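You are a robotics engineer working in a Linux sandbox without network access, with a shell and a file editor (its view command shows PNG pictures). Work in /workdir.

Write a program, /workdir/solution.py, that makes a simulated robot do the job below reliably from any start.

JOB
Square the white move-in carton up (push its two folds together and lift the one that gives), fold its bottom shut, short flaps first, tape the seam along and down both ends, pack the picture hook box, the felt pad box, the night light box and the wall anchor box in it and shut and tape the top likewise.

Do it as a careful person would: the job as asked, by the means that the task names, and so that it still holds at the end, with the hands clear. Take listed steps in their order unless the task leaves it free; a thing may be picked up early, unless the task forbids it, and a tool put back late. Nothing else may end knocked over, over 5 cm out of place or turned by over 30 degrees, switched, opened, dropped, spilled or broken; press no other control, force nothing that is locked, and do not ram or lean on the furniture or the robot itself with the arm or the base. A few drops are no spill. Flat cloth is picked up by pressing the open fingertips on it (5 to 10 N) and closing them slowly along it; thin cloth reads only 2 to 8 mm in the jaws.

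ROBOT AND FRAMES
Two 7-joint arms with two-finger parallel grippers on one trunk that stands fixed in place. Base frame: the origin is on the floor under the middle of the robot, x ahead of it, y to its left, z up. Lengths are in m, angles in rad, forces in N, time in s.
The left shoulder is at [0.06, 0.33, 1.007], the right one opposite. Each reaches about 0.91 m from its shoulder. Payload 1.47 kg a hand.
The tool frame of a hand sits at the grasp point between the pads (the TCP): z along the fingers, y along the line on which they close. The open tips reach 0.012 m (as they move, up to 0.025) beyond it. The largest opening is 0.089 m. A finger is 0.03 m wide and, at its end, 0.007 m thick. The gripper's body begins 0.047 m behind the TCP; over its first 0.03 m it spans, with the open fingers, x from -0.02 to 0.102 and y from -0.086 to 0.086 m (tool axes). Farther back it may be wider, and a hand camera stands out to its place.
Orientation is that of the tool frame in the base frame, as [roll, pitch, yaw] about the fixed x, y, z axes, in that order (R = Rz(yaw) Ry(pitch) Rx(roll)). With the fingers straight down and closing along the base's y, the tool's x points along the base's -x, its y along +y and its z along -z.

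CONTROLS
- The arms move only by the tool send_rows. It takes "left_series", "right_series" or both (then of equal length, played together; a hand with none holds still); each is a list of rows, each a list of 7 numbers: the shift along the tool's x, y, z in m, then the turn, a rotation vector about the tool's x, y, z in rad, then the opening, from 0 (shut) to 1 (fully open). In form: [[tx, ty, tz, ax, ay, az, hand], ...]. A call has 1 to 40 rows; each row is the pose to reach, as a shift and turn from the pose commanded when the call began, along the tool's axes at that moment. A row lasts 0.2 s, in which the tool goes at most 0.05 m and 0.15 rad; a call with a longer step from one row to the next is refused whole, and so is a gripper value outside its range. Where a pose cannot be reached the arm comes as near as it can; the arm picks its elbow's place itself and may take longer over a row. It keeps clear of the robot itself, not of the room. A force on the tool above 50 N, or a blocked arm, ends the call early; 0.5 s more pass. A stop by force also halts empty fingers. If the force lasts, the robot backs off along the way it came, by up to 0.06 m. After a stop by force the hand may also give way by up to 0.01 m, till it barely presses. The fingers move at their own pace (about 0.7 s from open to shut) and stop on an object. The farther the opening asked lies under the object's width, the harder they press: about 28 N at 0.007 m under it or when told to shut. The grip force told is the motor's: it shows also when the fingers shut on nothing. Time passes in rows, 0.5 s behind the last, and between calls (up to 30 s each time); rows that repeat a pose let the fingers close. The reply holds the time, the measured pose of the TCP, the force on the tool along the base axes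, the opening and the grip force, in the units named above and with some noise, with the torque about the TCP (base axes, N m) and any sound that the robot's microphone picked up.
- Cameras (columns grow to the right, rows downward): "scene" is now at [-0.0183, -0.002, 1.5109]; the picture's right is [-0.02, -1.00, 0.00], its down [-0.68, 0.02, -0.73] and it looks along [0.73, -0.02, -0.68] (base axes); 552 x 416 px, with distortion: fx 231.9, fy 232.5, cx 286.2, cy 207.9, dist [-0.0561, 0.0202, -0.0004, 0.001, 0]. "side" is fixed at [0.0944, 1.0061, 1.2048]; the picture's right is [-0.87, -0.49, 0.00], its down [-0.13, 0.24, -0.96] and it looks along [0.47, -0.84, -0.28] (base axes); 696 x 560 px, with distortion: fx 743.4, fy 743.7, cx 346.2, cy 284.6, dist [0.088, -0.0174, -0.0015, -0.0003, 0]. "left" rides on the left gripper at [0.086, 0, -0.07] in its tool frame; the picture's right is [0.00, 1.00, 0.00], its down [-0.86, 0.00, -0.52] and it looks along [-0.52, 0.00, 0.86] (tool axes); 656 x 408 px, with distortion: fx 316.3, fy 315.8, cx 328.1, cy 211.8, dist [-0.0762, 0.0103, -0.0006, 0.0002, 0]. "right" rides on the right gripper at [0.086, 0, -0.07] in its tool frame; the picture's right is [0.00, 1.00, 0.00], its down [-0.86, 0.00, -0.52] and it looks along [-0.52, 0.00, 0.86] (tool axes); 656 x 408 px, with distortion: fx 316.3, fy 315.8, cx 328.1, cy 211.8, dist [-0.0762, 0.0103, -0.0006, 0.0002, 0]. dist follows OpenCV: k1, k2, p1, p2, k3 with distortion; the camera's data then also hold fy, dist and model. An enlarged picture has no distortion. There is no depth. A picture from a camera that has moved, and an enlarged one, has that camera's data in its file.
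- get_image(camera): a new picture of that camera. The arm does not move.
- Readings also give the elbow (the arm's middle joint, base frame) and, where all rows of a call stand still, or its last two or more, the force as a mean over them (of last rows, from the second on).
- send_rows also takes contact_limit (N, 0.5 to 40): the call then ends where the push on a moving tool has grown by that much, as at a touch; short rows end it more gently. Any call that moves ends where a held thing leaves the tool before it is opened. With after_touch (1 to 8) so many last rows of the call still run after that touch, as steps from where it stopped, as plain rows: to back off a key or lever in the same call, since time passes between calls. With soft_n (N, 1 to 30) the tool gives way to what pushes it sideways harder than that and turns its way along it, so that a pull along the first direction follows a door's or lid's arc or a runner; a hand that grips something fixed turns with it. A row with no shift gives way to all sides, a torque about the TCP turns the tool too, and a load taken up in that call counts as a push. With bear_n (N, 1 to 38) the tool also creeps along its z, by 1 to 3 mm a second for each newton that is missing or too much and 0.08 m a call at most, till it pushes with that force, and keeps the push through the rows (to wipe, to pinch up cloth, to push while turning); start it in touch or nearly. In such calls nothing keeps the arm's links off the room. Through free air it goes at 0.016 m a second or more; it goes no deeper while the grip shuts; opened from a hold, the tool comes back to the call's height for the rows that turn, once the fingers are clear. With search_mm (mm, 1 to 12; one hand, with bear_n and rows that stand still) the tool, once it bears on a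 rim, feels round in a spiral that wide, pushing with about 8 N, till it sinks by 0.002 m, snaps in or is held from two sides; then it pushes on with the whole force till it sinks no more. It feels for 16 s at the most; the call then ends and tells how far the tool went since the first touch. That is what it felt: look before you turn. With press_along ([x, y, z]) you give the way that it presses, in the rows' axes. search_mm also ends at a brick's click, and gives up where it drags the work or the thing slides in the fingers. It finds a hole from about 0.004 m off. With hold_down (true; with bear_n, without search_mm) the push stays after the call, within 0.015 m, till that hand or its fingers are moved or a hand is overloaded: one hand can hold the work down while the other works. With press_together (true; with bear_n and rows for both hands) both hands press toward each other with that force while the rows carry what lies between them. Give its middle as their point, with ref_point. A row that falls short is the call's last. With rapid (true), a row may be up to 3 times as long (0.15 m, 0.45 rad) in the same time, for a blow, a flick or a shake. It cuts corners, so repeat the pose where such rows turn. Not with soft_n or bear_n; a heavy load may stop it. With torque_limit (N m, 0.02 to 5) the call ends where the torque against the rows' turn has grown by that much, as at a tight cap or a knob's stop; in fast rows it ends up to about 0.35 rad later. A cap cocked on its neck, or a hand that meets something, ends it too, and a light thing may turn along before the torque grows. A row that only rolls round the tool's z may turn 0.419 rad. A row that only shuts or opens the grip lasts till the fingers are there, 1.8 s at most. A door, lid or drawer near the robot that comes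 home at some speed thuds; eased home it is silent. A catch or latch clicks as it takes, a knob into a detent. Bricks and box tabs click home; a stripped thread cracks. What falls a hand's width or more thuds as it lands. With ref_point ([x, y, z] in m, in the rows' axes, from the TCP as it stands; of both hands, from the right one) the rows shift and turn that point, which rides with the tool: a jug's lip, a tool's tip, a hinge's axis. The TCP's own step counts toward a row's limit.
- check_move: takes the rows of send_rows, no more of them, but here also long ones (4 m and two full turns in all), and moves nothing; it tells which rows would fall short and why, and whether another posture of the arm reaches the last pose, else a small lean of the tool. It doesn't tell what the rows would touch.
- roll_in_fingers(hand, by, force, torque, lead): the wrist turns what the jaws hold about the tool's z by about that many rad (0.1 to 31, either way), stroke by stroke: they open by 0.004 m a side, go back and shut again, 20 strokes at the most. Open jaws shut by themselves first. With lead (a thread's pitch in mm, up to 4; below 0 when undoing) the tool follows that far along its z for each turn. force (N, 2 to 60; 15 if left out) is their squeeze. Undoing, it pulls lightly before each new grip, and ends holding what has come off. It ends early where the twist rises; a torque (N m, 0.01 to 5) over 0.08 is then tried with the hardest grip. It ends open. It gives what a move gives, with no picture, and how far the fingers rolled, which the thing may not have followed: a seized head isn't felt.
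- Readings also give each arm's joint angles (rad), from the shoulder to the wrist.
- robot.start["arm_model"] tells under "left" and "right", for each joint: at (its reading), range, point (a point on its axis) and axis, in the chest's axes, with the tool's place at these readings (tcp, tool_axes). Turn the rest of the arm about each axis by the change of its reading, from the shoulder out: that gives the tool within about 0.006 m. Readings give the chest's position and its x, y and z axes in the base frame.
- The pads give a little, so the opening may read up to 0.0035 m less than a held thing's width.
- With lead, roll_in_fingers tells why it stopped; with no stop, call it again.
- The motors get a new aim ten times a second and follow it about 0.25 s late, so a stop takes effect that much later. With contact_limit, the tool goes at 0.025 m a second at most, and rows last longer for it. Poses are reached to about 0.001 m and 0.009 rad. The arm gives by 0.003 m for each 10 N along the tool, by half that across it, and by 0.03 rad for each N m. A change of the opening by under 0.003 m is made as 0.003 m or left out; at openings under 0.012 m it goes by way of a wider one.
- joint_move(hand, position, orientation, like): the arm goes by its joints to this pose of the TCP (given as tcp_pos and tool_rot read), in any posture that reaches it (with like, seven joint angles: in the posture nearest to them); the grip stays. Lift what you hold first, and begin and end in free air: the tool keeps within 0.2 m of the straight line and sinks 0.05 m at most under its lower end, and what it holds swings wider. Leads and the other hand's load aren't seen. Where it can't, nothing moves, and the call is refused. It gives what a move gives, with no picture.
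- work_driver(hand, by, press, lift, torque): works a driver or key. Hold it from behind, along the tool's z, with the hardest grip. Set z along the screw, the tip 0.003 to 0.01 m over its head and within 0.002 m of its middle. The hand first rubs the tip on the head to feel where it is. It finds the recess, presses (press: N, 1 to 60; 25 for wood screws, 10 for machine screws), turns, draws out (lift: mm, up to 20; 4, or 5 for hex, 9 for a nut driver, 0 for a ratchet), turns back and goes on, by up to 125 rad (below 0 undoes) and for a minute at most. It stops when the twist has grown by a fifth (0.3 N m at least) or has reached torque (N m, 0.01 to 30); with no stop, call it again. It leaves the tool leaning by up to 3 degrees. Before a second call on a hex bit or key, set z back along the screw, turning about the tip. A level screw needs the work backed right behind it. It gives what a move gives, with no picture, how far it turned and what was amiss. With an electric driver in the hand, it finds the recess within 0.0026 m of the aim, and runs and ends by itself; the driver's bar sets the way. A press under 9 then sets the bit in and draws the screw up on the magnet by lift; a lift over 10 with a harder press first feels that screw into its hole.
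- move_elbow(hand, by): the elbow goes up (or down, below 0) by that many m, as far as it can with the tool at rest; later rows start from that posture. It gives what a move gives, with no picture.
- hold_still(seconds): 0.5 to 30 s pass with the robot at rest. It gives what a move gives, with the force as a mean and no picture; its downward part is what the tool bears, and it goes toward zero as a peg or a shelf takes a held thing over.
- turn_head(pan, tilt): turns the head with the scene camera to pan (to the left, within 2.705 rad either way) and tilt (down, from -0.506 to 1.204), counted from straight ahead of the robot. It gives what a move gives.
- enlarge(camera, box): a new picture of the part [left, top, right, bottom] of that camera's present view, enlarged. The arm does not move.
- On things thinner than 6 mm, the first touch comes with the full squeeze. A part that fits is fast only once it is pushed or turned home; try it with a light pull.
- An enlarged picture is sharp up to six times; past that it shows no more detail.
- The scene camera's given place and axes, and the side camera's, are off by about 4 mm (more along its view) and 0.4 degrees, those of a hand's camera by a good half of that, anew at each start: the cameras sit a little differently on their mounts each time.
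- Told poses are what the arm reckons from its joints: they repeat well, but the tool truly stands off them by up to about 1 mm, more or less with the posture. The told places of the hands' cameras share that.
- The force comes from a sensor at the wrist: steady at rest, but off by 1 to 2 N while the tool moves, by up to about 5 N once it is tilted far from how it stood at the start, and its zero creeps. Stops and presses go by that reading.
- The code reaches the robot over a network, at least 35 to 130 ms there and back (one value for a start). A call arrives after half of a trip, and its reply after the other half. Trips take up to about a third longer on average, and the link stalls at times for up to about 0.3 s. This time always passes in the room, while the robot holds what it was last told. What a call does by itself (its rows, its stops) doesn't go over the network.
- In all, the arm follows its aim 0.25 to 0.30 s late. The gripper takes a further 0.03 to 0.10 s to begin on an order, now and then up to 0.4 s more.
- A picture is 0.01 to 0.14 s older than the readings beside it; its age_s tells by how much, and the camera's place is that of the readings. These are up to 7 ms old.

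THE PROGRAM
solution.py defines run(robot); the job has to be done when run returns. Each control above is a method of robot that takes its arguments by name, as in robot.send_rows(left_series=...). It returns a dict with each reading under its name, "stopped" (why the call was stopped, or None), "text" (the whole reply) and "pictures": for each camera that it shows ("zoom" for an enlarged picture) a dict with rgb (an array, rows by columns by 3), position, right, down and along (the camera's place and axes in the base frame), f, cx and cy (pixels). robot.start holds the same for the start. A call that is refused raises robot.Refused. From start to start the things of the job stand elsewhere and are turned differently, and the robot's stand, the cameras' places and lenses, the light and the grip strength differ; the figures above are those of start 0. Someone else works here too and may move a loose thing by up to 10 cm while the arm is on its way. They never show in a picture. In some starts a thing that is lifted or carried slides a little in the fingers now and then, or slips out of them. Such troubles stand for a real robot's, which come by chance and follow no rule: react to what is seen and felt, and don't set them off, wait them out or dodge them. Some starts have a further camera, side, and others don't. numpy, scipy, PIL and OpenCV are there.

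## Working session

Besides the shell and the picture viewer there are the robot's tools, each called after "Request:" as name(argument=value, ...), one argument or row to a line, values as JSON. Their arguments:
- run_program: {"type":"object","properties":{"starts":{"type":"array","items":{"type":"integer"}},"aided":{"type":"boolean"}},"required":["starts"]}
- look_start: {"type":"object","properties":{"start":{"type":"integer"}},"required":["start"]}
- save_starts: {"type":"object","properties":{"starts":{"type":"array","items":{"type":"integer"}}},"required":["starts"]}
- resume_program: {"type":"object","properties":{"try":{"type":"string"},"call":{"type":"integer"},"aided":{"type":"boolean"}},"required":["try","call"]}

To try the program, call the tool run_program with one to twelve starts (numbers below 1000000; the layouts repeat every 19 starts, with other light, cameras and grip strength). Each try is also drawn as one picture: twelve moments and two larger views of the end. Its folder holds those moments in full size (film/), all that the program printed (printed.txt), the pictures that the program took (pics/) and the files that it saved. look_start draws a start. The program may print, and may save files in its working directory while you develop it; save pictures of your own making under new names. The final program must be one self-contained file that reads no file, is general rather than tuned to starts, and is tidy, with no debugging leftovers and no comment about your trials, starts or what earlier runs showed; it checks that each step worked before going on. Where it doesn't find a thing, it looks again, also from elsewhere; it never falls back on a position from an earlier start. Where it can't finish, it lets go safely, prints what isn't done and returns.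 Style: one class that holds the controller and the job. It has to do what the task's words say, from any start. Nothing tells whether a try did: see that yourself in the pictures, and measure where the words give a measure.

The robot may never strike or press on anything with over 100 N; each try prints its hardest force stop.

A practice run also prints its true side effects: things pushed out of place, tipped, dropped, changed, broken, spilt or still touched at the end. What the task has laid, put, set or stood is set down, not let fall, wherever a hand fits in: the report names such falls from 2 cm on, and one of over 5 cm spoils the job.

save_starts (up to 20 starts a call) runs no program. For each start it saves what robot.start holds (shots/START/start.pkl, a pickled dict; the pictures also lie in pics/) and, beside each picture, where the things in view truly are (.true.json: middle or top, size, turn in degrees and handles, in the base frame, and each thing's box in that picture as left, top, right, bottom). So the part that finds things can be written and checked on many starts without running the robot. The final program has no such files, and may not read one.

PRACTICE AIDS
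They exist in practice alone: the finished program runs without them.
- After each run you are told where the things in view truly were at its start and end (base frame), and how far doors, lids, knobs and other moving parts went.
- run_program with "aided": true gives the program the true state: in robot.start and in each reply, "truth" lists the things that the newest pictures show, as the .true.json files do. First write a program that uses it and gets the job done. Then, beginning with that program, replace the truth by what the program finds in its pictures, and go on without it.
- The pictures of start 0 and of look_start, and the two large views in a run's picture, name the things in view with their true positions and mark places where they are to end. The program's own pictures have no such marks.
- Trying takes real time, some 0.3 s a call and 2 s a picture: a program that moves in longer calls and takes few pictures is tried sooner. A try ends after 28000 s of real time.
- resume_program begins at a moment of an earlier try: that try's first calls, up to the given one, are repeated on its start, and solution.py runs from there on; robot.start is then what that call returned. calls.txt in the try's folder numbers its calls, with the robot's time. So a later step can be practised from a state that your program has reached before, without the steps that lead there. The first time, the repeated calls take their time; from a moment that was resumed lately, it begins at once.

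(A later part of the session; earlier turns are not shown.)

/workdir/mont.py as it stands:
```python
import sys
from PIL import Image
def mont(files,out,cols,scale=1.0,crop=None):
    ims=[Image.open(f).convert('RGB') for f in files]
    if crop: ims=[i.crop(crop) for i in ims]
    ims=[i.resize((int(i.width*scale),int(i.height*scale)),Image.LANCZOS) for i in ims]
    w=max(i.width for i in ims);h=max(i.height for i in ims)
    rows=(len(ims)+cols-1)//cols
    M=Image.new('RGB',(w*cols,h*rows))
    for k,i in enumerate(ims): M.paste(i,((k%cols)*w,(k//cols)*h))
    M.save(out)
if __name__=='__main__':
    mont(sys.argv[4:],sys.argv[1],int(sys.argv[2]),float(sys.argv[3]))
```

```bash
cd /workdir && sed -n 236,505p src/d_job.py
```

```text
        self.taping_spot = search(spot, zones=taping, poses=partial(self.taping_needs, middle=middle))
        return spot

    @staticmethod
    def pinching(hand, place, middle, depth, gap, angle=0.0):
        """A hand astride the rim of the long flap on its side, which is bent outward by this angle."""
        way, outward = heading(place.yaw), heading(place.yaw + 90) * SIDES[hand]
        flap, skew = UP * cos(angle) + outward * sin(angle), 0.45 if hand == "left" else 0.0
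        hinge = point(place, z=middle + HEIGHT / 2) + outward * WIDTH / 2
        return tips_at(hinge + flap * (FLAP - depth), frame(way * skew - flap, way), gap)

    def stand_up(self):
        """Roll the squared carton onto its top flaps."""
        def find():
            angle = self.find_tube()
            return self.lying(self.carton, angle)

        def poses(place):
            return [*self.clamp(place, LENGTH, ON_FLAPS + 0.035, 30 - first).items(),
                    ("right", self.pinching("right", place, ON_FLAPS, 0.0, 0.0))]

        spot, first = self.work_spot(ON_FLAPS), 60 if self.bottom_near else -30
        zones = np.array([heading(angle) * 0.135 for angle in range(0, 360, 15)])
        foot = patch(-LENGTH / 2, LENGTH / 2, -WIDTH / 2, WIDTH / 2)
        end = self.best_spot(spot._replace(yaw=-80), range(-100, -69, 5), zones, foot, poses)
        self.roll(find, end, LENGTH, (TABLE + (WIDTH + CARD) / 2, 0.902, ON_FLAPS), (first, 30 - first))
        self.carton = end

    def swing_round(self):
        """Take the carton by a flap and slide it round until its seam points at the robot."""
        def pinching(place, depth, gap):
            return self.pinching("right", place, ON_FLAPS, depth, gap)

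        spot = self.work_spot(ON_FLAPS)
        for _ in range(3):
            start = self.hover(lambda place: {"right": pinching(place, -0.03, 0.04)}, 1.05, self.find_open_tube)
            self.go("right", pinching(start, -0.02, 0.04), pinching(start, 0.025, 0.04), speed=EASY)
            if self.grip("right", 0.0) > 0.002:
                self.go("right", *(pinching(between(start, spot, share), 0.025, 0.0)
                                   for share in np.linspace(0, 1, 9)[1:]), speed=0.008, turn=0.05)
                self.carton = spot
            self.grip("right", 0.03)
            self.nudge("right", 0.06 * UP)
            self.park("right")
            self.find_open_tube()
            if apart(self.carton, spot) < 0.02 and abs(self.carton.yaw - spot.yaw) < 5:
                return
        raise Trouble("the carton does not slide round")

    def turn_upright(self):
        """Two quarter turns, by way of standing on an end."""
        def find():
            self.find_shape({self.middle: standing(ON_FLAPS, SHUT) if self.middle == ON_FLAPS else ENDWISE})
            return self.carton._replace(yaw=self.carton.yaw - 90)

        spot = self.work_spot(UPRIGHT)
        for low, high, rest in ((ON_FLAPS, 0.92, ON_END), (ON_END, 0.878, UPRIGHT)):
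            if self.middle == low:
                self.roll(find, spot._replace(yaw=spot.yaw - 90), WIDTH, (low, high, rest), (60, -30))
                self.middle, self.carton = rest, spot

    # Folding the flaps

    @staticmethod
    def on_flap(hinge, outward, angle, radius, off, axes, side=1):
        """Shut fingers on the outer face (side -1: the inner) of a flap that is folded in by this angle."""
        normal = (outward * cos(angle) + UP * sin(angle)) * side
        return touching(hinge + radius * (UP * cos(angle) - outward * sin(angle)) + normal * (CARD / 2 + off),
                        normal, axes)

    def folding_short(self, hand, place, middle, angle, radius=0.05, off=0.0):
        """The right hand takes the far short flap, the left hand the near one."""
        sign, leans = (1, [-0.25, 0.03, 0.03]) if hand == "right" else (-1, [0.35, 0.35, 0.1])
        lean = np.interp(angle, [20, 80, 150], leans)
        outward = heading(place.yaw) * sign
        axes = frame(-UP - outward * lean + heading(place.yaw + 90) * sign * 0.13, outward)
        hinge = point(place, sign * LENGTH / 2, 0.0, middle + SHORT_HINGE)
        return self.on_flap(hinge, outward, angle, radius, off, axes)

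    def folding_long(self, hand, place, middle, angle, radius=0.05, off=0.0, along=0.0):
        lean, back = (26.5, 0.4) if hand == "left" else (np.clip(12 - angle, 26.5, 45), 0.0)
        outward = heading(place.yaw + 90) * SIDES[hand]
        hinge = point(place, along, SIDES[hand] * WIDTH / 2, middle + HEIGHT / 2)
        axes = frame(-UP * cos(lean) - outward * sin(lean) + back * heading(place.yaw), outward)
        return self.on_flap(hinge, outward, angle, radius, off, axes)

    def beside_long(self, hand, place, middle, height=0.0):
        """A hand outside the long flap on its side, however far that is spread."""
        step = (0, 0.03, 0.075) if middle == ON_FLAPS else (SPREAD[hand], 0.1 if hand == "right" else 0.07, 0.01)
        return shifted(self.folding_long(hand, place, middle, *step), height * UP)

    @staticmethod
    def holding_short(place, along, z, gap=OPEN):
        """The right hand with its fingertips in line with the seam, out of the left long flap's way."""
        outward = heading(place.yaw - 90)
        return touching(point(place, along, -0.038, z), UP, leaning(outward, 12, outward), gap)

    @staticmethod
    def holding_seam(place, z):
        """Open jaws with a fingertip on each long flap, near the end where the tape comes last."""
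        way = heading(place.yaw)
        return touching(point(place, -0.05, 0.0, z), UP, leaning(-way, 28, way), 0.06)

    @staticmethod
    def holding_strip(place, z):
        """Shut fingers on the left long flap, out of the gun's way."""
        return touching(point(place, -0.02, 0.058, z), UP, leaning(heading(place.yaw + 90), 35, heading(place.yaw)))

    def fold_short_flaps(self):
        """Bend the bottom's short flaps in turn; the idle hand keeps the carton from sliding."""
        def poses(hand, *steps):
            return [self.folding_short(hand, self.carton, ON_FLAPS, *step) for step in steps]

        self.hover(lambda place: {hand: self.folding_short(hand, place, ON_FLAPS, 0, 0.11, 0.014) for hand in HANDS},
                   ON_FLAPS + 0.18, lambda: self.find_carton(ON_FLAPS, ALL_UP, LONG_UP, shears=(-8, -4, 0, 4, 8)))
        for hand, idle in (HANDS[::-1], HANDS):
            self.move({hand: poses(hand, (0, 0.055, 0.014)), idle: poses(idle, (0, -0.008, 0.014))}, 0.02)
            self.tare(hand)
            self.move({hand: poses(hand, (0, 0.055)), idle: poses(idle, (0, -0.008))}, SLOW)
            self.go(hand, *poses(hand, *((angle, 0.052) for angle in np.linspace(10, 110, 11))), speed=0.008)
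            self.dwell(hand, 6)
            self.go(hand, *poses(hand, *((angle,) for angle in np.linspace(110, 45, 5)), (25, 0.06, 0.01)), speed=EASY)
            self.move({hand: poses(hand, (0, 0.055, 0.014)), idle: poses(idle, (0, -0.008, 0.014))}, 0.02)
        self.move({hand: [within_reach(hand, poses(hand, (0, 0.11, 0.014))[0])] for hand in HANDS})

    def dwell(self, hand, seconds):
        """Hold a flap bent, so that its crease sets, and feel that it pushes back."""
        self.wait(seconds)
        if np.linalg.norm(self.force(hand)) < 1.0:
            raise Trouble("a flap has slipped from under the finger")

    def crease_short_flaps(self):
        """Press both short flaps so far into the empty carton that they spring back no higher than its rim."""
        def play(steps, speed):
            self.move({hand: [self.folding_short(hand, self.carton, ON_FLAPS, *step) for step in steps]
                       for hand in HANDS}, speed)

        self.hover(lambda place: {hand: self.folding_short(hand, place, ON_FLAPS, 0, 0.11, 0.014) for hand in HANDS},
                   ON_FLAPS + 0.16, lambda: self.find_carton(ON_FLAPS, LONG_UP))
        play([(20, 0.1), (50, 0.052)], 0.02)
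        play([(angle, 0.052) for angle in np.linspace(60, 156, 10)], 0.008)
        self.wait(10)
        play([(angle,) for angle in np.linspace(156, 70, 6)] + [(20, 0.1)], EASY)

    def pin_short_flaps(self):
        """Fold the top's near flap, then the far one with jaws so wide that they end up holding both down."""
        def near(place, angle, radius=0.046, off=0.0):
            outward = -heading(place.yaw)
            hinge = point(place, -LENGTH / 2, 0.028, UPRIGHT + SHORT_HINGE)
            axes = leaning(outward, np.interp(angle, [0, 65], [18, 38]), outward)
            return self.on_flap(hinge, outward, angle, radius, off, axes)

        def far(angle, radius=0.064, off=0.0):
            off += CARD / 2
            return self.holding_short(place, (LENGTH - OPEN) / 2 - radius * sin(angle) + off * cos(angle),
                                      UPRIGHT + SHORT_HINGE + radius * cos(angle) + off * sin(angle))

        stack = FLOOR + BOXES[0].height + BOXES[2].height
        place = self.hover(lambda place: {"left": shifted(near(place, 0, 0.11, 0.03), 0.06 * heading(place.yaw + 90)),
                                          "right": self.holding_short(place, 0.05, UPRIGHT + 0.17, 0.0)},
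                           UPRIGHT + 0.2, lambda: self.find_carton(UPRIGHT, SHORT_UP, *SHORT_SPRUNG))
        self.tare(*HANDS)
        if self.flaps[1] == 0:
            self.go("right", self.holding_short(place, 0.05, stack + 0.015, 0.0), speed=0.025)
            self.go("right", self.holding_short(place, 0.05, stack + 0.002, 0.0), speed=SLOW)
            self.hold_down("right", 10.0, 0.0004)
        self.go("left", near(place, 0, 0.055, 0.02), speed=0.02)
        self.go("left", *(near(place, angle) for angle in range(0, 101, 10)), speed=0.008)
        self.dwell("left", 0.5)
        self.press("left", -UP, 11.0, 0.018)
        self.go("right", self.holding_short(place, 0.05, UPRIGHT + 0.17, 0.0), speed=0.03)
        place = self.carton = self.glimpse(standing(UPRIGHT, FAR_UP), 0.03, 7) or place     # The push slides it.
        self.go("right", far(0, 0.11, 0.02), speed=0.03)
        self.grip("right", OPEN)
        self.tare("right")
        self.go("right", far(0, 0.064, 0.02), speed=EASY)
        if self.force("right") @ UP < -3.0:
            raise Trouble("a finger has landed on the far flap's rim")
        self.go("right", *(far(angle) for angle in range(0, 97, 8)), speed=0.008)
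        self.dwell("right", 0.5)
        self.hold_down("right", 13.0, 0.0006, 0.035)
        self.go("left", near(place, 70, 0.046, 0.02), near(place, 0, 0.11, 0.03), speed=0.02)
        outside = shifted(self.beside_long("left", place, UPRIGHT, 0.11), 0.1 * heading(place.yaw + 150))
        self.travel({"left": outside}, 1.0)
        self.go("left", self.beside_long("left", place, UPRIGHT, 0.08))

    def fold_long_flap(self, hand, along):
        def poses(*angles):
            return [self.folding_long(hand, self.carton, self.middle, angle, radius, 0.0, along)
                    for angle, radius in zip(angles, np.interp(angles, [0, 45], [0.062, 0.048]))]

        self.go(hand, self.beside_long(hand, self.carton, self.middle))
        self.tare(hand)
        self.go(hand, *poses(*range(SPREAD[hand], 0, 10) if self.middle == UPRIGHT else (), 0), speed=EASY)
        for angles in ((10, 20), (30, 40), (55, 70, 85, 95)):
            self.go(hand, *poses(*angles), speed=0.008)
            if np.linalg.norm(self.force(hand)) > 22:
                raise Trouble("a long flap catches on the short ones")

    def fold_long_flaps(self):
        """Fold the long flaps over the short ones and end with the left hand on both."""
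        middle, top = self.middle, self.middle + HEIGHT / 2 + CARD / 2
        if middle == UPRIGHT and not self.top_folded:
            self.pin_short_flaps()
        else:
            self.hover(lambda place: {hand: self.beside_long(hand, place, middle, 0.11) for hand in HANDS},
                       middle + 0.18, lambda: self.find_carton(middle, LONG_UP, AJAR, SHUT))
        place = self.carton
        if middle == ON_FLAPS:
            self.go("right", self.folding_long("right", place, middle, 0, -0.008, 0.03))
            self.go("right", self.folding_long("right", place, middle, 0, -0.008), speed=0.008)
        self.fold_long_flap("left", 0.0)
        self.hold_down("left", 18.0)
        if middle == UPRIGHT:
            self.top_folded = True
            self.nudge("right", 0.1 * UP, 0.02)
            self.go("right", self.beside_long("right", place, middle, 0.12))
        self.fold_long_flap("right", 0.05)
        self.go("left", self.folding_long("left", place, middle, 50, 0.06, 0.04), speed=EASY)
        self.travel({"left": self.holding_seam(place, top + 0.075)}, top + 0.1)
        self.tare("left")
        self.go("left", self.holding_seam(place, top + 0.003), speed=0.008)
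        self.hold_down("left", 12.0)
        self.go("right", self.folding_long("right", place, middle, 60, 0.05, 0.05, 0.05),
                self.beside_long("right", place, middle, 0.13))
        self.hold_down("left", 16.0)

    # Packing

    def spread_long_flaps(self):
        """Bend the long flaps outward so that a hand fits in; each holds the carton down for the other."""
        def pinch(depth, gap, angle=0.0):
            return self.pinching("left", self.carton, UPRIGHT, depth, gap, angle)

        def push(angle, radius=0.052, off=0.0):
            outward = heading(self.carton.yaw - 90)
            hinge = point(self.carton, 0.0, -WIDTH / 2, UPRIGHT + HEIGHT / 2)
            return self.on_flap(hinge, outward, -angle, radius, off, leaning(outward, 5 + angle / 8, outward), side=-1)

        self.hover(lambda place: {"left": within_reach("left", pinch(-0.03, 0.04)),
                                  "right": shifted(push(0, 0.12), heading(place.yaw - 90) * 0.1)},
                   0.98, lambda: self.find_carton(UPRIGHT, ALL_UP, SHORT_UP))
        self.go("left", pinch(-0.02, 0.04), pinch(0.035, 0.04), speed=EASY)
        if self.grip("left", 0.0) < 0.002:
            raise Trouble("the left long flap is not in the jaws")
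        self.go("right", push(0, 0.11, 0.012), push(0, 0.055, 0.012), speed=0.02)
        self.tare("right")
        self.go("right", *(push(angle) for angle in np.linspace(0, 112, 13)), speed=0.008)
        self.go("left", *(pinch(0.035, 0.0, angle) for angle in range(10, 61, 10)), speed=EASY, turn=0.07)
        self.dwell("right", 5)
        self.go("left", *(pinch(0.035, 0.0, angle) for angle in (45, 30, 18)), speed=EASY, turn=0.07)
        self.go("right", *(push(angle) for angle in range(100, 39, -15)), push(30, 0.06, 0.01), push(20, 0.11),
                speed=EASY)
        self.grip("left", 0.03)
        self.go("left", pinch(-0.03, 0.03, 18), speed=0.02)
        self.park(*HANDS, height=0.98)

    @staticmethod
    def box_hold(box, turn=0, pitch=BOX_PITCH):
        """The hand on a box, seen from the middle of its underside; turned by 90, it takes the ends."""
        span = box.length if turn % 180 else box.width
        return touching(UP * max(0.003, box.height - 0.026), UP, leaning(-heading(turn), pitch, heading(turn)), span)

    def packing(self, place, box, height, lean=None):
        """The left hand with a box so high above its place in the carton, as it rests on its near edge."""
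        index = BOXES.index(box)
        along, least = STACKS[index % 2]
        lean = max(least, lean or 0)
        axes = frame(UP * cos(lean) - heading(place.yaw) * sin(lean), heading(place.yaw - 90))
        edge = point(place, along, -0.02, FLOOR + sum(under.height for under in BOXES[index % 2:index:2]) + height)
```

```bash
cd /workdir && cat src/c_see.py; cat ed.py; cat src/z_dev.py | head -80
```

```text
    # Looking

    def picture(self, control, **arguments):
        picture = dict(next(iter(self.call(control, **arguments)["pictures"].values())))
        return corrected(picture, self.sight_error) if arguments["camera"] == "scene" else picture

    def correct_sight(self, seen, true):
        """Correct the scene camera by a point that it has seen and a hand camera has measured from nearby."""
        def misfit(error):
            camera = corrected(self.overview, error - self.sight_error)
            misses = [(project(camera, spot) - pixel) / 0.35 for pixel, spot in self.sightings]
            return np.hstack([*misses, error / SIGHT_DOUBT])

        self.sightings.append((project(self.overview, seen), true))
        error = least_squares(misfit, self.sight_error).x
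        self.overview, self.sight_error = corrected(self.overview, error - self.sight_error), error

    def look_around(self):
        self.overview = self.picture("get_image", camera="scene")
        return self.overview

    def look_at(self, spot, radius):
        """An enlarged picture of the scene camera."""
        rows, columns = self.overview["rgb"].shape[:2]
        half = self.overview["f"] * radius / ((spot - self.overview["position"]) @ self.overview["along"])
        half = np.minimum([half, half * rows / columns], [columns / 2, rows / 2])
        middle = np.clip(project(self.overview, spot), half, [columns, rows] - half)
        return self.picture("enlarge", camera="scene", box=[int(v) for v in (*(middle - half), *(middle + half))])

    def views(self, hand, spot):
        """Pictures of the table: from the head, first round this spot, and then from a hand held over it."""
        yield self.look_at(spot, 0.4)
        self.park(*HANDS)
        yield self.look_around()
        for half in (LEFT_HALF, RIGHT_HALF):
            yield self.look_at(half, 0.45)
        self.travel({hand: Pose(np.array([0.45, spot[1], 1.1]), leaning(-AHEAD, 45, AHEAD), OPEN)}, 1.06)
        picture = self.picture("get_image", camera=hand)
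        self.park(hand)
        yield picture

    def find_flat(self):
        """The flat carton; its yaw points from the fold that stays down to the fold that lifts."""
        def stencil(along, across):
            outside = np.maximum(abs(along) - FLAT[0] / 2, abs(across) - FLAT[1] / 2)
            return outside < 0, (outside >= 0) & (outside < 0.02)

        for view in self.views("right", (LEFT_HALF + 2 * RIGHT_HALF) / 3):
            masks = colours(plan_view(view, FLAT_TOP))
            rough, score = best_match([masks["white"], masks["blue"]], stencil, 0.26, range(-180, 0, 4))
            if score < 0.7:
                continue
            picture = self.look_at(point(rough, z=FLAT_TOP), 0.32)
            flat, seen = fit_edges(picture, FLAT_EDGES, rough, 0.02, 5)
            if seen < 0.6:
                continue
            grey = picture["rgb"].mean(-1).astype(np.float32)
            slots = []
            for side in (-1, 1):
                strip = lattice(side * (LENGTH - WIDTH) / 2 + np.linspace(-0.008, 0.008, 17),
                                np.r_[-0.115:-0.06:0.005, 0.065:0.12:0.005], FLAT_TOP)
                shade = np.median(sample(grey, project(picture, placed(flat, strip))), axis=1)
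                slots.append(shade.min() / shade.max())
            return flat if slots[0] < slots[1] else flat._replace(yaw=flat.yaw + 180)
        raise Trouble("the flat carton is not to be seen")

    def fit_flat(self, guess):
        """The flat carton where it should be, or else wherever it has got to."""
        picture = self.look_at(point(guess, z=FLAT_TOP), 0.32)
        flat, seen = fit_edges(picture, FLAT_EDGES, guess, 0.025, 6)
        return flat if seen > 0.6 else self.find_flat()

    def look_at_shape(self, place, shape, margin):
        corners = placed(place, np.vstack(seen_edges(self.overview, place, shape)))
        return self.look_at((corners.min(0) + corners.max(0)) / 2, 0.24 + margin)

    def find_shape(self, shapes):
        """Which of these shapes the carton has, and its place: near the last, or wherever it has got to."""
        fits, guess = [], self.carton
        for shift, turn, handicap in ((0.02, 8, 0.0), (0.12, 24, 0.08)):
            picture = self.look_at_shape(guess, list(shapes.values())[len(shapes) // 2], shift)
            for name, shape in shapes.items():
                place, seen = fit_edges(picture, seen_edges(picture, guess, shape), guess, shift, turn)
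                fits.append((seen - handicap, name, place))
            seen, name, place = max(fits, key=lambda fit: fit[0])
            if seen > 0.8:
                break
        if seen < 0.58:
            raise Trouble("the carton does not stand as it should")
        self.carton, self.shape = place, shapes[name]
        return name

    def glimpse(self, shape, shift, turn):
        """The place of the carton while the hands hide a part of it, or None."""
        picture = self.look_at_shape(self.carton, shape, 0.75 * shift)
        place, seen = fit_edges(picture, seen_edges(picture, self.carton, shape), self.carton, shift, turn)
        return place if seen > 0.4 else None

    def stays_put(self):
        place = self.glimpse(self.shape, 0.11, 0)
        return place is not None and apart(place, self.carton) < 0.006

    def find_tube(self):
        """Look at the carton on its side; returns how far its end walls are raised."""
        return self.find_shape({angle: tube(angle) for angle in (2, 15, 30, 45, 60, 72, 82, 90, 98, 106)})

    def find_carton(self, middle, *flaps, shears=(SHEAR,)):
        """Look where the standing carton is now; its upper flaps stand at one of these sets of angles."""
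        self.flaps, _ = self.find_shape({(angles, shear): standing(middle, angles, shear)
                                         for angles in flaps for shear in shears})
        return self.carton

    def find_open_tube(self):
        return self.find_carton(ON_FLAPS, ALL_UP, shears=range(-12, 13, 4))

    def find_box(self, box):
        """A box by the colours of its lid, wherever it lies outside the carton."""
        def stencil(along, across):
            outside = np.maximum(abs(along) - box.length / 2, abs(across) - box.width / 2)
            stripe = across > 0.27 * box.width
            return (outside < 0) & ~stripe, (outside < 0) & stripe, (outside > 0.004) & (outside < 0.016)

        def match(picture):
            masks = colours(plan_view(picture, BOARD + box.height))
            along, across = local(self.carton, MAP)
            label = masks[box.label] & ((abs(along) > LENGTH / 2) | (abs(across) > WIDTH / 2))
            return best_match([label, masks[box.stripe], ~label], stencil, 0.07, range(-180, 180, 6))

        for view in self.views("left", LEFT_HALF):
            rough, score = match(view)
            if score > 0.35:
                picture = self.look_at(point(rough, z=BOARD + box.height), 0.15)
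                rough, score = match(picture)
                place, seen = max((self.fit_box(picture, box, rough._replace(yaw=rough.yaw + turn), 0.026)
                                   for turn in (0, 90)), key=lambda fit: fit[1])
                if score > 0.5 and seen > 0.7:
                    return place
        raise Trouble(f"the {box.name} is not to be seen")

    @staticmethod
    def fit_box(picture, box, guess, shift):
        shapes = [block(box.length, box.width, box.height, foot) for foot in (BOARD, TABLE)]
        return max((fit_edges(picture, seen_edges(picture, guess, shape), guess, shift, 12) for shape in shapes),
                   key=lambda fit: fit[1])

    def find_gun(self):
        """The middle of the gun's roll, and the way that its tip points."""
        def stencil(along, across):
            radius = np.hypot(along, across)
            handle = (abs(along + 0.125) < 0.055) & (abs(across - GUN_GRIP[1]) < 0.012)
            return radius < 0.03, (radius > 0.038) & (radius < 0.052), handle

        for view in self.views("right", RIGHT_HALF):
            masks = colours(plan_view(view, TABLE + 0.05))
            rough, score = best_match([masks["red"], masks["orange"], masks["red"]], stencil, 0.2, range(-180, 180, 6))
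            gun = self.fit_gun(rough) if score > 0.6 else None
            if gun:
                return gun
        raise Trouble("the tape gun is not to be seen")

    def fit_gun(self, guess):
        gun, seen = fit_edges(self.look_at(point(guess, -0.05, z=TABLE + 0.04), 0.2), GUN_EDGES, guess, 0.015, 8)
        return gun if seen > 0.55 else None

    def find_slip(self):
        """How the held gun lies between the pads, by the rim of its red hub in the hand camera's picture."""
        def misfit(slip):
            to_gun = joined(slipped(self.first_hold, *slip), inverse(self.pose("right")))
            eye, ways = to_gun.at + to_gun.axes @ picture["position"], lines @ to_gun.axes.T
            return np.linalg.norm(eye[:2] + ways[:, :2] * (ROLL_TOP - eye[2]) / ways[:, 2:], axis=1) - HUB_RADIUS

        picture = self.picture("get_image", camera="right")
        r, g, b = cv2.split(cv2.blur(np.float32(picture["rgb"]), (5, 5)))
        red = np.uint8((r - b > 12) & (g - b < 0.27 * (r - b)))
        red = cv2.morphologyEx(red, cv2.MORPH_OPEN, np.ones((9, 9), np.uint8))
        blobs, _ = cv2.findContours(red, cv2.RETR_EXTERNAL, cv2.CHAIN_APPROX_NONE)
        rim = max(blobs, key=cv2.contourArea, default=np.zeros((0, 1, 2)))[::4, 0]
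        rim = rim[((rim > 0) & (rim + 1 < red.shape[::-1])).all(1)]
        if len(rim) > 30:
            lines = sight_lines(picture, rim)
            fit = least_squares(misfit, np.zeros(3), loss="soft_l1", f_scale=0.0003)
            if np.mean(abs(fit.fun) < 0.001) > 0.6 and abs(fit.x[2]) < 0.008:
                return fit.x[:2]
        raise Trouble("the tape gun hangs askew in the hand")

    def check_hold(self):
        """Allow for how far the gun has slid and turned between the pads; returns whether that is little."""
        slip = self.find_slip() - self.first_slip
        self.gun_hold = slipped(self.first_hold, *slip)
        return abs(slip[0]) < 0.012 and abs(slip[1]) < 0.15

    def map_table(self, flat=None):
        """Chart the table's front edge and how far each spot lies from anything but the flat carton."""
        view = plan_view(self.look_around(), TABLE)
        masks = colours(view)
        bare = masks["blue"] & ~masks["azure"]
        if flat:
            light = np.where(bare, view[..., 2], 0)[:, abs(MAP[0, :, 1] + 0.15) < 0.4]
            rows = np.percentile(light, 70, axis=1)
            self.table_edge = MAP[np.argmax(rows > 0.75 * np.median(light[light > 0])), 0, 0]
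            along, across = local(flat, MAP)
            bare |= (abs(along) < FLAT[0] / 2 + 0.014) & (abs(across) < FLAT[1] / 2 + 0.014)
        taken = ~bare & (MAP[..., 0] > self.table_edge + 0.015)
        taken = cv2.morphologyEx(np.uint8(taken), cv2.MORPH_OPEN, np.ones((8, 8), np.uint8))
        along, across = local(self.gun, MAP)
        taken[np.hypot(along, across) < 0.056] = 1
        taken[(along > -0.19) & (along < 0.12) & (abs(across - GUN_GRIP[1]) < 0.015)] = 1
        self.clearance = MAP_CELL * (cv2.distanceTransform(1 - taken, cv2.DIST_L2, 5)
                                     - cv2.distanceTransform(taken, cv2.DIST_L2, 5))

    def room(self, points):
        """How far the nearest of each set of points stays from other things."""
        return sample(self.clearance, ((points[..., :2] - MAP_CORNER) / MAP_CELL)[..., ::-1]).min(-1)

    def best_spot(self, wish, yaws, zones, foot, poses, swept=None, butt=None):
        """The place near wish with room in its zones, the table under its foot and its poses in reach.

        The points of swept need room on the way there, and the point butt keeps off the right shoulder.
        """
        grid = lattice(wish.x % 0.01 + np.arange(0.42, 0.76, 0.01), wish.y + np.arange(-0.25, 0.25, 0.01), 0.0)
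        grid, best = grid.reshape(-1, 3), (-np.inf, wish)
        for yaw in yaws:
            origin = Place(0.0, 0.0, yaw)
            margins = [self.room(grid[:, None] + placed(origin, zones)),
                       grid[:, 0] + placed(origin, foot)[:, 0].min() - self.table_edge]
            margins += [spare_reach(hand, shifted(pose, grid)) for hand, pose in poses(origin)]
            for share in (0.25, 0.5, 0.75) if swept is not None else ():
                passing = grid[:, None] * share + placed(between(wish, origin, share), swept)
                margins.append(self.room(passing) + 0.012)
            if butt is not None:
                margins.append(np.linalg.norm(grid + placed(origin, butt) - SHOULDERS["right"], axis=1) - 0.17)
            score = (np.minimum(np.min(margins, axis=0), 0.015) * 30 + np.minimum(margins, 0.03).sum(0)
                     - np.linalg.norm(grid - point(wish), axis=1) - 0.002 * abs(yaw - wish.yaw))
            if score.max() > best[0]:
                best = (score.max(), Place(*grid[score.argmax(), :2], yaw))
        return best[1]
import re
def sub(path, old, new, count=1):
    s=open(path).read()
    assert s.count(old)>=1, (path, old[:60])
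    open(path,'w').write(s.replace(old,new,count))
def cut(path, start, end, new):
    s=open(path).read(); i=s.index(start); k=s.index(end,i+1) if end else len(s)
    open(path,'w').write(s[:i]+new+s[k:])
A,B,C,D,E,Z=('/workdir/src/%s.py'%n for n in ('a_head','b_ctrl','c_see','d_job','e_run','z_dev'))


import pickle, json, time, traceback, os
from PIL import Image
np.set_printoptions(precision=4, suppress=True, linewidth=220)
LOG = open('log.txt', 'w')
def log(*a): LOG.write(' '.join(map(str, a)) + '\n'); LOG.flush()
def P(p): return '(%.4f,%.4f,%.1f)' % tuple(p) if p is not None else None
_fit = fit_edges
FITS = []
def fit_edges(picture, edges, guess, shift, turn):
    t = time.time(); r = _fit(picture, edges, guess, shift, turn)
    im = np.ascontiguousarray(picture['rgb']).copy()
    for a, b in edges:
        for k in np.linspace(0, 1, max(2, int(np.linalg.norm(b - a) / 0.008))):
            u = project(picture, placed(r[0], a + (b - a) * k)); cv2.circle(im, (int(u[0] * 16), int(u[1] * 16)), 14, (255, 0, 255), -1, cv2.LINE_AA, 4)
    FITS.append(1); Image.fromarray(im).save('fit_%03d.png' % len(FITS))
    log('  fit', len(FITS), P(guess), '->', P(r[0]), 'seen %.2f' % r[1], '%.1fs' % (time.time() - t))
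    return r
class Dev(CartonJob):
    def __init__(s, robot):
        s.lastf = {h: 0 for h in HANDS}; s.n = 0; s.T = {}; s.said = {}
        super().__init__(robot); s.truth(robot.start)
    def truth(s, r):
        s.cur = {t['name'].replace('white move-in carton', 'C').strip(): t for t in r.get('truth') or []}
        s.T.update(s.cur)
    def state(s):
        o = []
        for n, t in sorted(s.cur.items()):
            if 'now' in t:
                if n.endswith(('back wall', 'right wall')): continue
                k = ''.join(w[0] if w != 'back' else 'k' for w in n.split()[1:]); v = '%d' % round(t['now'])
            elif 'gun' in n and s.held['right']:
                p = s.pose('right'); A = np.diag([1, -1, -1]) @ s.first_hold.axes @ p.axes.T; c = A @ (np.array(t['centre']) - p.at); h = A @ (np.array(t['centre']) - t['handles'][0])
                k = 'inhand'; v = '%d,%d,%d/%d' % (*np.round(c * 500) * 2, round(math.degrees(math.atan2(h[2], h[0]))))
            elif 'centre' in t: k = n.split()[-2 if 'box' in n else -1][:4]; v = '%s/%d/%d' % (','.join('%.3f' % x for x in t['centre']), t.get('yaw', 0), t.get('tilt', 0))
            else: continue
            if s.said.get(k, '0') != v: o.append(k + '=' + v); s.said[k] = v
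        return ' '.join(o)
    def call(s, control, **a):
        r = super().call(control, **a); s.n += 1; s.truth(r)
        if 'left_tcp_pos' in r and control not in ('enlarge', 'get_image'):
            hs = [h for h in HANDS if h + '_series' in a or a.get('hand') == h or np.linalg.norm(s.force(h) - s.lastf[h]) > 2.5]
            for h in hs: s.lastf[h] = s.force(h)
            extra = [l[:150] for l in r['text'].split('\n') if not l.startswith(('clock', 'left_', 'right_', 'chest', 'head', 'left joints', 'right joints', 'stops so far'))]
            extra = ['TOUCH' if 'as much as was asked' in e else e for e in extra]
            if control == 'joint_move': extra.append('JOINTMOVE')
            for h in hs:
                q = r[h + '_joint angles']
                if abs(q[4]) > 1.9 or q[5] < 0.45 or os.environ.get('Q') or getattr(s, 'showq', 0): extra.append('Q' + h[0].upper() + ','.join('%.1f' % x for x in q))
            log(s.n, *['%s%s F%s%s' % (h[0].upper(), ','.join('%.3f' % x for x in r[h + '_tcp_pos']), ','.join('%.1f' % x for x in s.force(h)), ' w%.4f' % r[h + '_width'] if r[h + '_finger_force'] > 3 and r[h + '_width'] > 0.001 else '') for h in hs], *extra, '|', s.state())
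        else:
            st = s.state()
            if st: log(s.n, control, '|', st)
        return r
    def withdraw(s):
        log('  where', *[l.split(', in ')[-1] + ':' + l.split('line ')[1].split(',')[0] for l in traceback.format_exc().split('\n') if 'File' in l]); s.save('trouble%d' % s.n); super().withdraw()
    def correct_sight(s, seen, true):
        super().correct_sight(seen, true); log('  sight', true - seen, s.sight_error)
    def err(s, place):
        t = s.cur.get('C'); lw = s.T.get('C left wall', {}).get('now', 90); err = ''
        if t and t.get('tilt', 0) > 80 and 'centre' in t:
            yaw = wrap(t['yaw'], 180); up = t['centre'][2] < 0.83; off = heading(t['yaw'] + (-lw if up else lw)) * 0.075
            c = np.array(t['centre']) + off; a, b = local(Place(c[0], c[1], yaw), point(place)); err = 'ERR %.0f,%.0f,%.1f' % (a * 1000, b * 1000, wrap(place.yaw - yaw, 180))
        return 'lw=%d ' % lw + err
    def find_shape(s, shapes):
        name = super().find_shape(shapes); log('  found', str(name).replace('None', '-').replace(' ', ''), P(s.carton), s.err(s.carton)); return name
    def glimpse(s, shape, shift, turn):
        r = super().glimpse(shape, shift, turn)
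        if turn: log('  note glimpse', P(r), s.err(r) if r else '')
        return r
    def stays_put(s):
        r = super().stays_put()
        if not r: log('  note MOVED?')
        return r
    def find_slip(s):
        r = super().find_slip()
        if s.held['right']: log('  note slip', np.round((r - s.first_slip) * [1000, 57.3], 1))
        else: log('  note pitch %.0f grip %.1f' % (math.degrees(math.acos(min(1, -s.first_hold.axes[2, 2]))), s.reply['right_finger_force']))
        return r
```

```bash
cd /workdir && ls runs | tail -14; for s in 99 110; do echo == $s; grep -nE 'Trouble|where|=== |out of reach|found|!!' runs/088_start$s*/log.txt | head -24 | cut -c1-200; done; grep -n "def within_reach" -A16 src/a_head.py
```

```text
087_start88
087_start92
088_start100
088_start104
088_start106
088_start107
088_start108
088_start109
088_start110
088_start112
088_start95
088_start96
088_start98
088_start99
== 99
1:=== s00 call 0 t=0 carton None L-0.4,0.1,-0.2,1.7,0.0,1.3,2.5 R1.3,-0.7,-0.7,2.1,-0.4,1.6,-2.4
13:=== s01 call 14 t=19 carton (0.5928,-0.3232,-119.4) L-0.5,-0.1,-0.3,1.8,-0.0,1.4,-0.7 R-0.7,-0.1,-0.1,1.8,-0.0,1.4,-0.8
24:  found 2 (0.5943,-0.3217,-120.1) lw=90 
87:!! Trouble: the flat carton does not slide clear
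88:  where attempt:1700 square_up:993 make_room:982
89:=== trouble72 call 72 t=120 carton (0.5231,-0.1367,-129.1) L-0.5,-0.1,-0.3,1.8,-0.0,1.4,-0.7 R-0.5,-0.1,-0.2,1.9,-0.0,1.4,-0.8
100:  found 2 (0.5241,-0.1347,-129.4) lw=90 
115:87 L0.626,0.231,1.000 F-0.5,0.3,0.4 R0.546,-0.076,0.869 F-0.2,0.1,-1.2 left hand out of reach, approached as far as the arm can: row 5 (row 5: the arm is stretched; short by 0.007 m and 0.0 rad) Q
116:88 L0.626,0.231,0.999 F-0.2,0.4,0.0 R0.546,-0.076,0.869 F0.4,0.2,-0.5 left hand out of reach, approached as far as the arm can: row 1 (row 1: the arm is stretched; short by 0.01 m and 0.0 rad) QR-
117:89 L0.627,0.231,0.998 F-0.1,-0.1,0.2 R0.547,-0.075,0.868 F0.6,-0.2,-0.3 left hand out of reach, approached as far as the arm can: row 1 (row 1: the arm is stretched; short by 0.01 m and 0.0 rad) Q
118:90 L0.627,0.231,0.999 F-0.1,-0.1,0.4 R0.547,-0.075,0.869 F0.2,0.2,-0.3 left hand out of reach, approached as far as the arm can: row 1 (row 1: the arm is stretched; short by 0.01 m and 0.0 rad) QR
119:91 L0.628,0.231,0.999 F-0.2,0.2,0.0 R0.547,-0.075,0.869 F0.2,0.5,-0.7 left hand out of reach, approached as far as the arm can: row 1 (row 1: the arm is stretched; short by 0.008 m and 0.0 rad) QR
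120:92 L0.628,0.231,0.999 F0.1,0.2,0.1 R0.546,-0.076,0.869 F-1.1,-0.8,-1.8 left hand out of reach, approached as far as the arm can: row 1 (row 1: the arm is stretched; short by 0.009 m and 0.0 rad) Q
121:93 L0.628,0.230,0.998 F0.0,-0.1,0.2 R0.546,-0.076,0.869 F-0.8,-0.9,-2.3 left hand out of reach, approached as far as the arm can: row 1 (row 1: the arm is stretched; short by 0.009 m and 0.0 rad) 
122:94 L0.628,0.230,0.999 F-0.2,0.0,0.3 R0.546,-0.076,0.868 F-0.8,-1.4,-2.1 left hand out of reach, approached as far as the arm can: row 1 (row 1: the arm is stretched; short by 0.009 m and 0.0 rad) 
123:95 L0.628,0.230,0.999 F-0.2,0.0,0.3 R0.546,-0.075,0.867 F-1.1,-0.1,-1.9 left hand out of reach, approached as far as the arm can: row 1 (row 1: the arm is stretched; short by 0.009 m and 0.0 rad) 
124:!! Trouble: left hand out of reach, approached as far as the arm can: row 1 (row 1: the arm is stretched; short by 0.009 m and 0.0 rad)
125:  where attempt:1700 square_up:994 lift_fold:1034 move:549
126:=== trouble95 call 95 t=165 carton (0.5222,-0.1366,-129.2) L-0.2,1.2,0.5,0.4,0.3,2.1,-0.4 R-0.1,0.3,0.5,2.2,0.1,0.4,1.1
144:  found 90 (0.5297,-0.1231,-129.8) lw=90 
145:=== s02 call 103 t=182 carton (0.5297,-0.1231,-129.8) L-0.9,-0.1,0.1,1.8,0.0,1.4,-0.8 R-0.5,-0.1,-0.3,1.8,-0.0,1.4,-0.7
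161:  found 90 (0.5297,-0.1231,-129.6) lw=90 
172:=== s03 call 114 t=209 carton (0.6200,-0.1500,-95.0) L0.0,0.6,0.5,1.2,0.2,1.3,1.8 R-0.0,0.2,-0.2,1.6,0.5,1.4,1.4
186:  found ((0,0,0,0),0) (0.6260,-0.1495,-96.2) lw=90 
== 110
1:=== s00 call 0 t=0 carton None L0.1,0.2,-0.6,1.7,0.1,1.3,2.6 R-1.1,-0.7,0.8,2.1,0.5,1.5,2.7
13:=== s01 call 14 t=20 carton (0.7073,-0.2709,89.2) L-0.7,-0.1,-0.0,1.8,-0.0,1.4,-0.8 R-0.8,-0.1,0.0,1.8,0.0,1.4,-0.8
24:  found 2 (0.7073,-0.2749,89.8) lw=90 
63:51 L0.532,-0.298,0.877 F-1.3,0.4,-2.6 R0.516,-0.628,0.982 F0.0,0.2,0.6 left hand out of reach, approached as far as the arm can: row 23 (row 23: the arm is stretched; short by 0.004 m and 0.0 rad) 
64:52 L0.532,-0.299,0.877 F-1.3,0.3,-2.4 R0.511,-0.632,0.990 F-0.1,0.0,0.6 left hand out of reach, approached as far as the arm can: row 1 (row 1: the arm is stretched; short by 0.007 m and 0.017 rad)
65:53 L0.532,-0.299,0.875 F-0.8,0.9,-3.5 R0.504,-0.635,0.998 F0.4,-0.1,0.1 left hand out of reach, approached as far as the arm can: row 1 (row 1: the arm is stretched; short by 0.009 m and 0.017 rad)
66:54 L0.531,-0.299,0.874 F-0.4,1.7,-3.4 R0.497,-0.637,1.006 F0.1,0.3,0.1 left hand out of reach, approached as far as the arm can: row 1 (row 1: the arm is stretched; short by 0.009 m and 0.0 rad) | 
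67:55 L0.531,-0.299,0.874 F0.1,1.1,-3.0 R0.490,-0.638,1.014 F0.3,-0.2,0.5 left hand out of reach, approached as far as the arm can: row 1 (row 1: the arm is stretched; short by 0.01 m and 0.0 rad) | 
68:56 L0.530,-0.300,0.872 F-0.9,1.2,-3.0 R0.486,-0.640,1.018 F0.4,-0.2,0.6 left hand out of reach, approached as far as the arm can: row 1 (row 1: the arm is stretched; short by 0.005 m and 0.0 rad) |
69:57 L0.530,-0.299,0.870 F0.1,0.9,-2.0 R0.483,-0.641,1.022 F0.1,-0.1,0.6 left hand out of reach, approached as far as the arm can: row 1 (row 1: the arm is stretched; short by 0.011 m and 0.0 rad) | 
70:58 L0.530,-0.299,0.869 F0.2,0.7,-2.4 R0.480,-0.641,1.026 F0.0,-0.4,0.8 left hand out of reach, approached as far as the arm can: row 1 (row 1: the arm is stretched; short by 0.005 m and 0.0 rad) | 
71:59 L0.531,-0.300,0.869 F0.1,0.8,-2.2 R0.477,-0.643,1.029 F0.1,-0.2,0.6 left hand out of reach, approached as far as the arm can: row 1 (row 1: the arm is stretched; short by 0.011 m and 0.0 rad) | 
72:!! Trouble: left hand out of reach, approached as far as the arm can: row 1 (row 1: the arm is stretched; short by 0.011 m and 0.0 rad)
73:  where attempt:1700 square_up:994 lift_fold:1034 move:549
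74:=== trouble59 call 59 t=99 carton (0.5516,-0.2430,91.6) L0.8,1.3,0.3,0.4,-0.1,1.2,0.9 R-1.0,0.8,0.3,0.8,0.4,2.1,-0.7
94:  found 90 (0.5396,-0.2430,94.2) lw=90 
95:=== s02 call 69 t=117 carton (0.5396,-0.2430,94.2) L-0.7,-0.1,-0.1,1.8,-0.0,1.4,-0.8 R-1.0,-0.1,0.2,1.8,0.0,1.4,-0.8
111:  found 90 (0.5396,-0.2430,94.0) lw=90 
122:=== s03 call 80 t=143 carton (0.6300,-0.1700,-80.0) L-0.2,0.4,0.8,1.6,0.1,1.0,2.2 R-0.8,0.1,0.6,2.0,1.0,0.8,0.4
135:  found ((0,0,0,0),0) (0.6265,-0.1685,-81.2) lw=90 
152:  found ((0,0,0,0),8) (0.6335,-0.1715,-14.5) lw=90 
153:=== s04 call 92 t=173 carton (0.6335,-0.1715,-14.5) L-0.9,-0.1,0.1,1.8,0.0,1.4,-0.8 R-0.8,-0.1,0.0,1.8,0.0,1.4,-0.8
164:  found ((0,-,0,-),8) (0.6345,-0.1715,-14.2) lw=90 
182:=== s05 call 110 t=222 carton (0.6345,-0.1715,-14.2) L0.1,0.4,0.9,1.6,-0.5,1.0,-2.3 R0.0,0.7,0.3,0.9,-0.2,1.3,0.5
198:def within_reach(hand, pose, spare=0.012):
199-    """A pose in free air, drawn toward the shoulder as far as the arm needs."""
200-    back = unit((SHOULDERS[hand] - pose.at) * [1, 1, 0])
201-    for distance in np.arange(0.0, 0.2, 0.002):
202-        if spare_reach(hand, shifted(pose, back * distance)) > spare:
203-            return shifted(pose, back * distance)
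204-    return pose
205-
206-
207-def spare_room(carton, pose):
208-    """How far a hand stays from the upright carton and its spread flaps."""
209-    corners = pose.at + HAND_CORNERS @ pose.axes.T
210-    along, across = local(carton, corners)
211-    side = WIDTH / 2 + np.interp(corners[:, 2], [UPRIGHT + HEIGHT / 2, UPRIGHT + HEIGHT / 2 + FLAP], [0.003, 0.035])
212-    return np.max([abs(along) - LENGTH / 2, abs(across) - side, corners[:, 2] - TABLE - HEIGHT - FLAP], axis=0).min()
213-
214-
```

```bash
cd /workdir && fs=""; for s in 95 96 98 99 100 104 106 107 108 109 110 112; do d=$(ls -d runs/088_start$s* | head -1); ls $d/pics/*zoom.png | tail -2 | head -1; fs="$fs $(ls $d/pics/*zoom.png | tail -2 | head -1)"; done; python3 mont.py v/a.png 4 0.6 $fs
```

```text
runs/088_start95/pics/520_zoom.png
runs/088_start96/pics/498_zoom.png
runs/088_start98/pics/542_zoom.png
runs/088_start99/pics/577_zoom.png
runs/088_start100/pics/542_zoom.png
runs/088_start104/pics/639_zoom.png
runs/088_start106/pics/641_zoom.png
runs/088_start107/pics/508_zoom.png
runs/088_start108/pics/533_zoom.png
runs/088_start109/pics/570_zoom.png
runs/088_start110/pics/532_zoom.png
runs/088_start112/pics/506_zoom.png
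```

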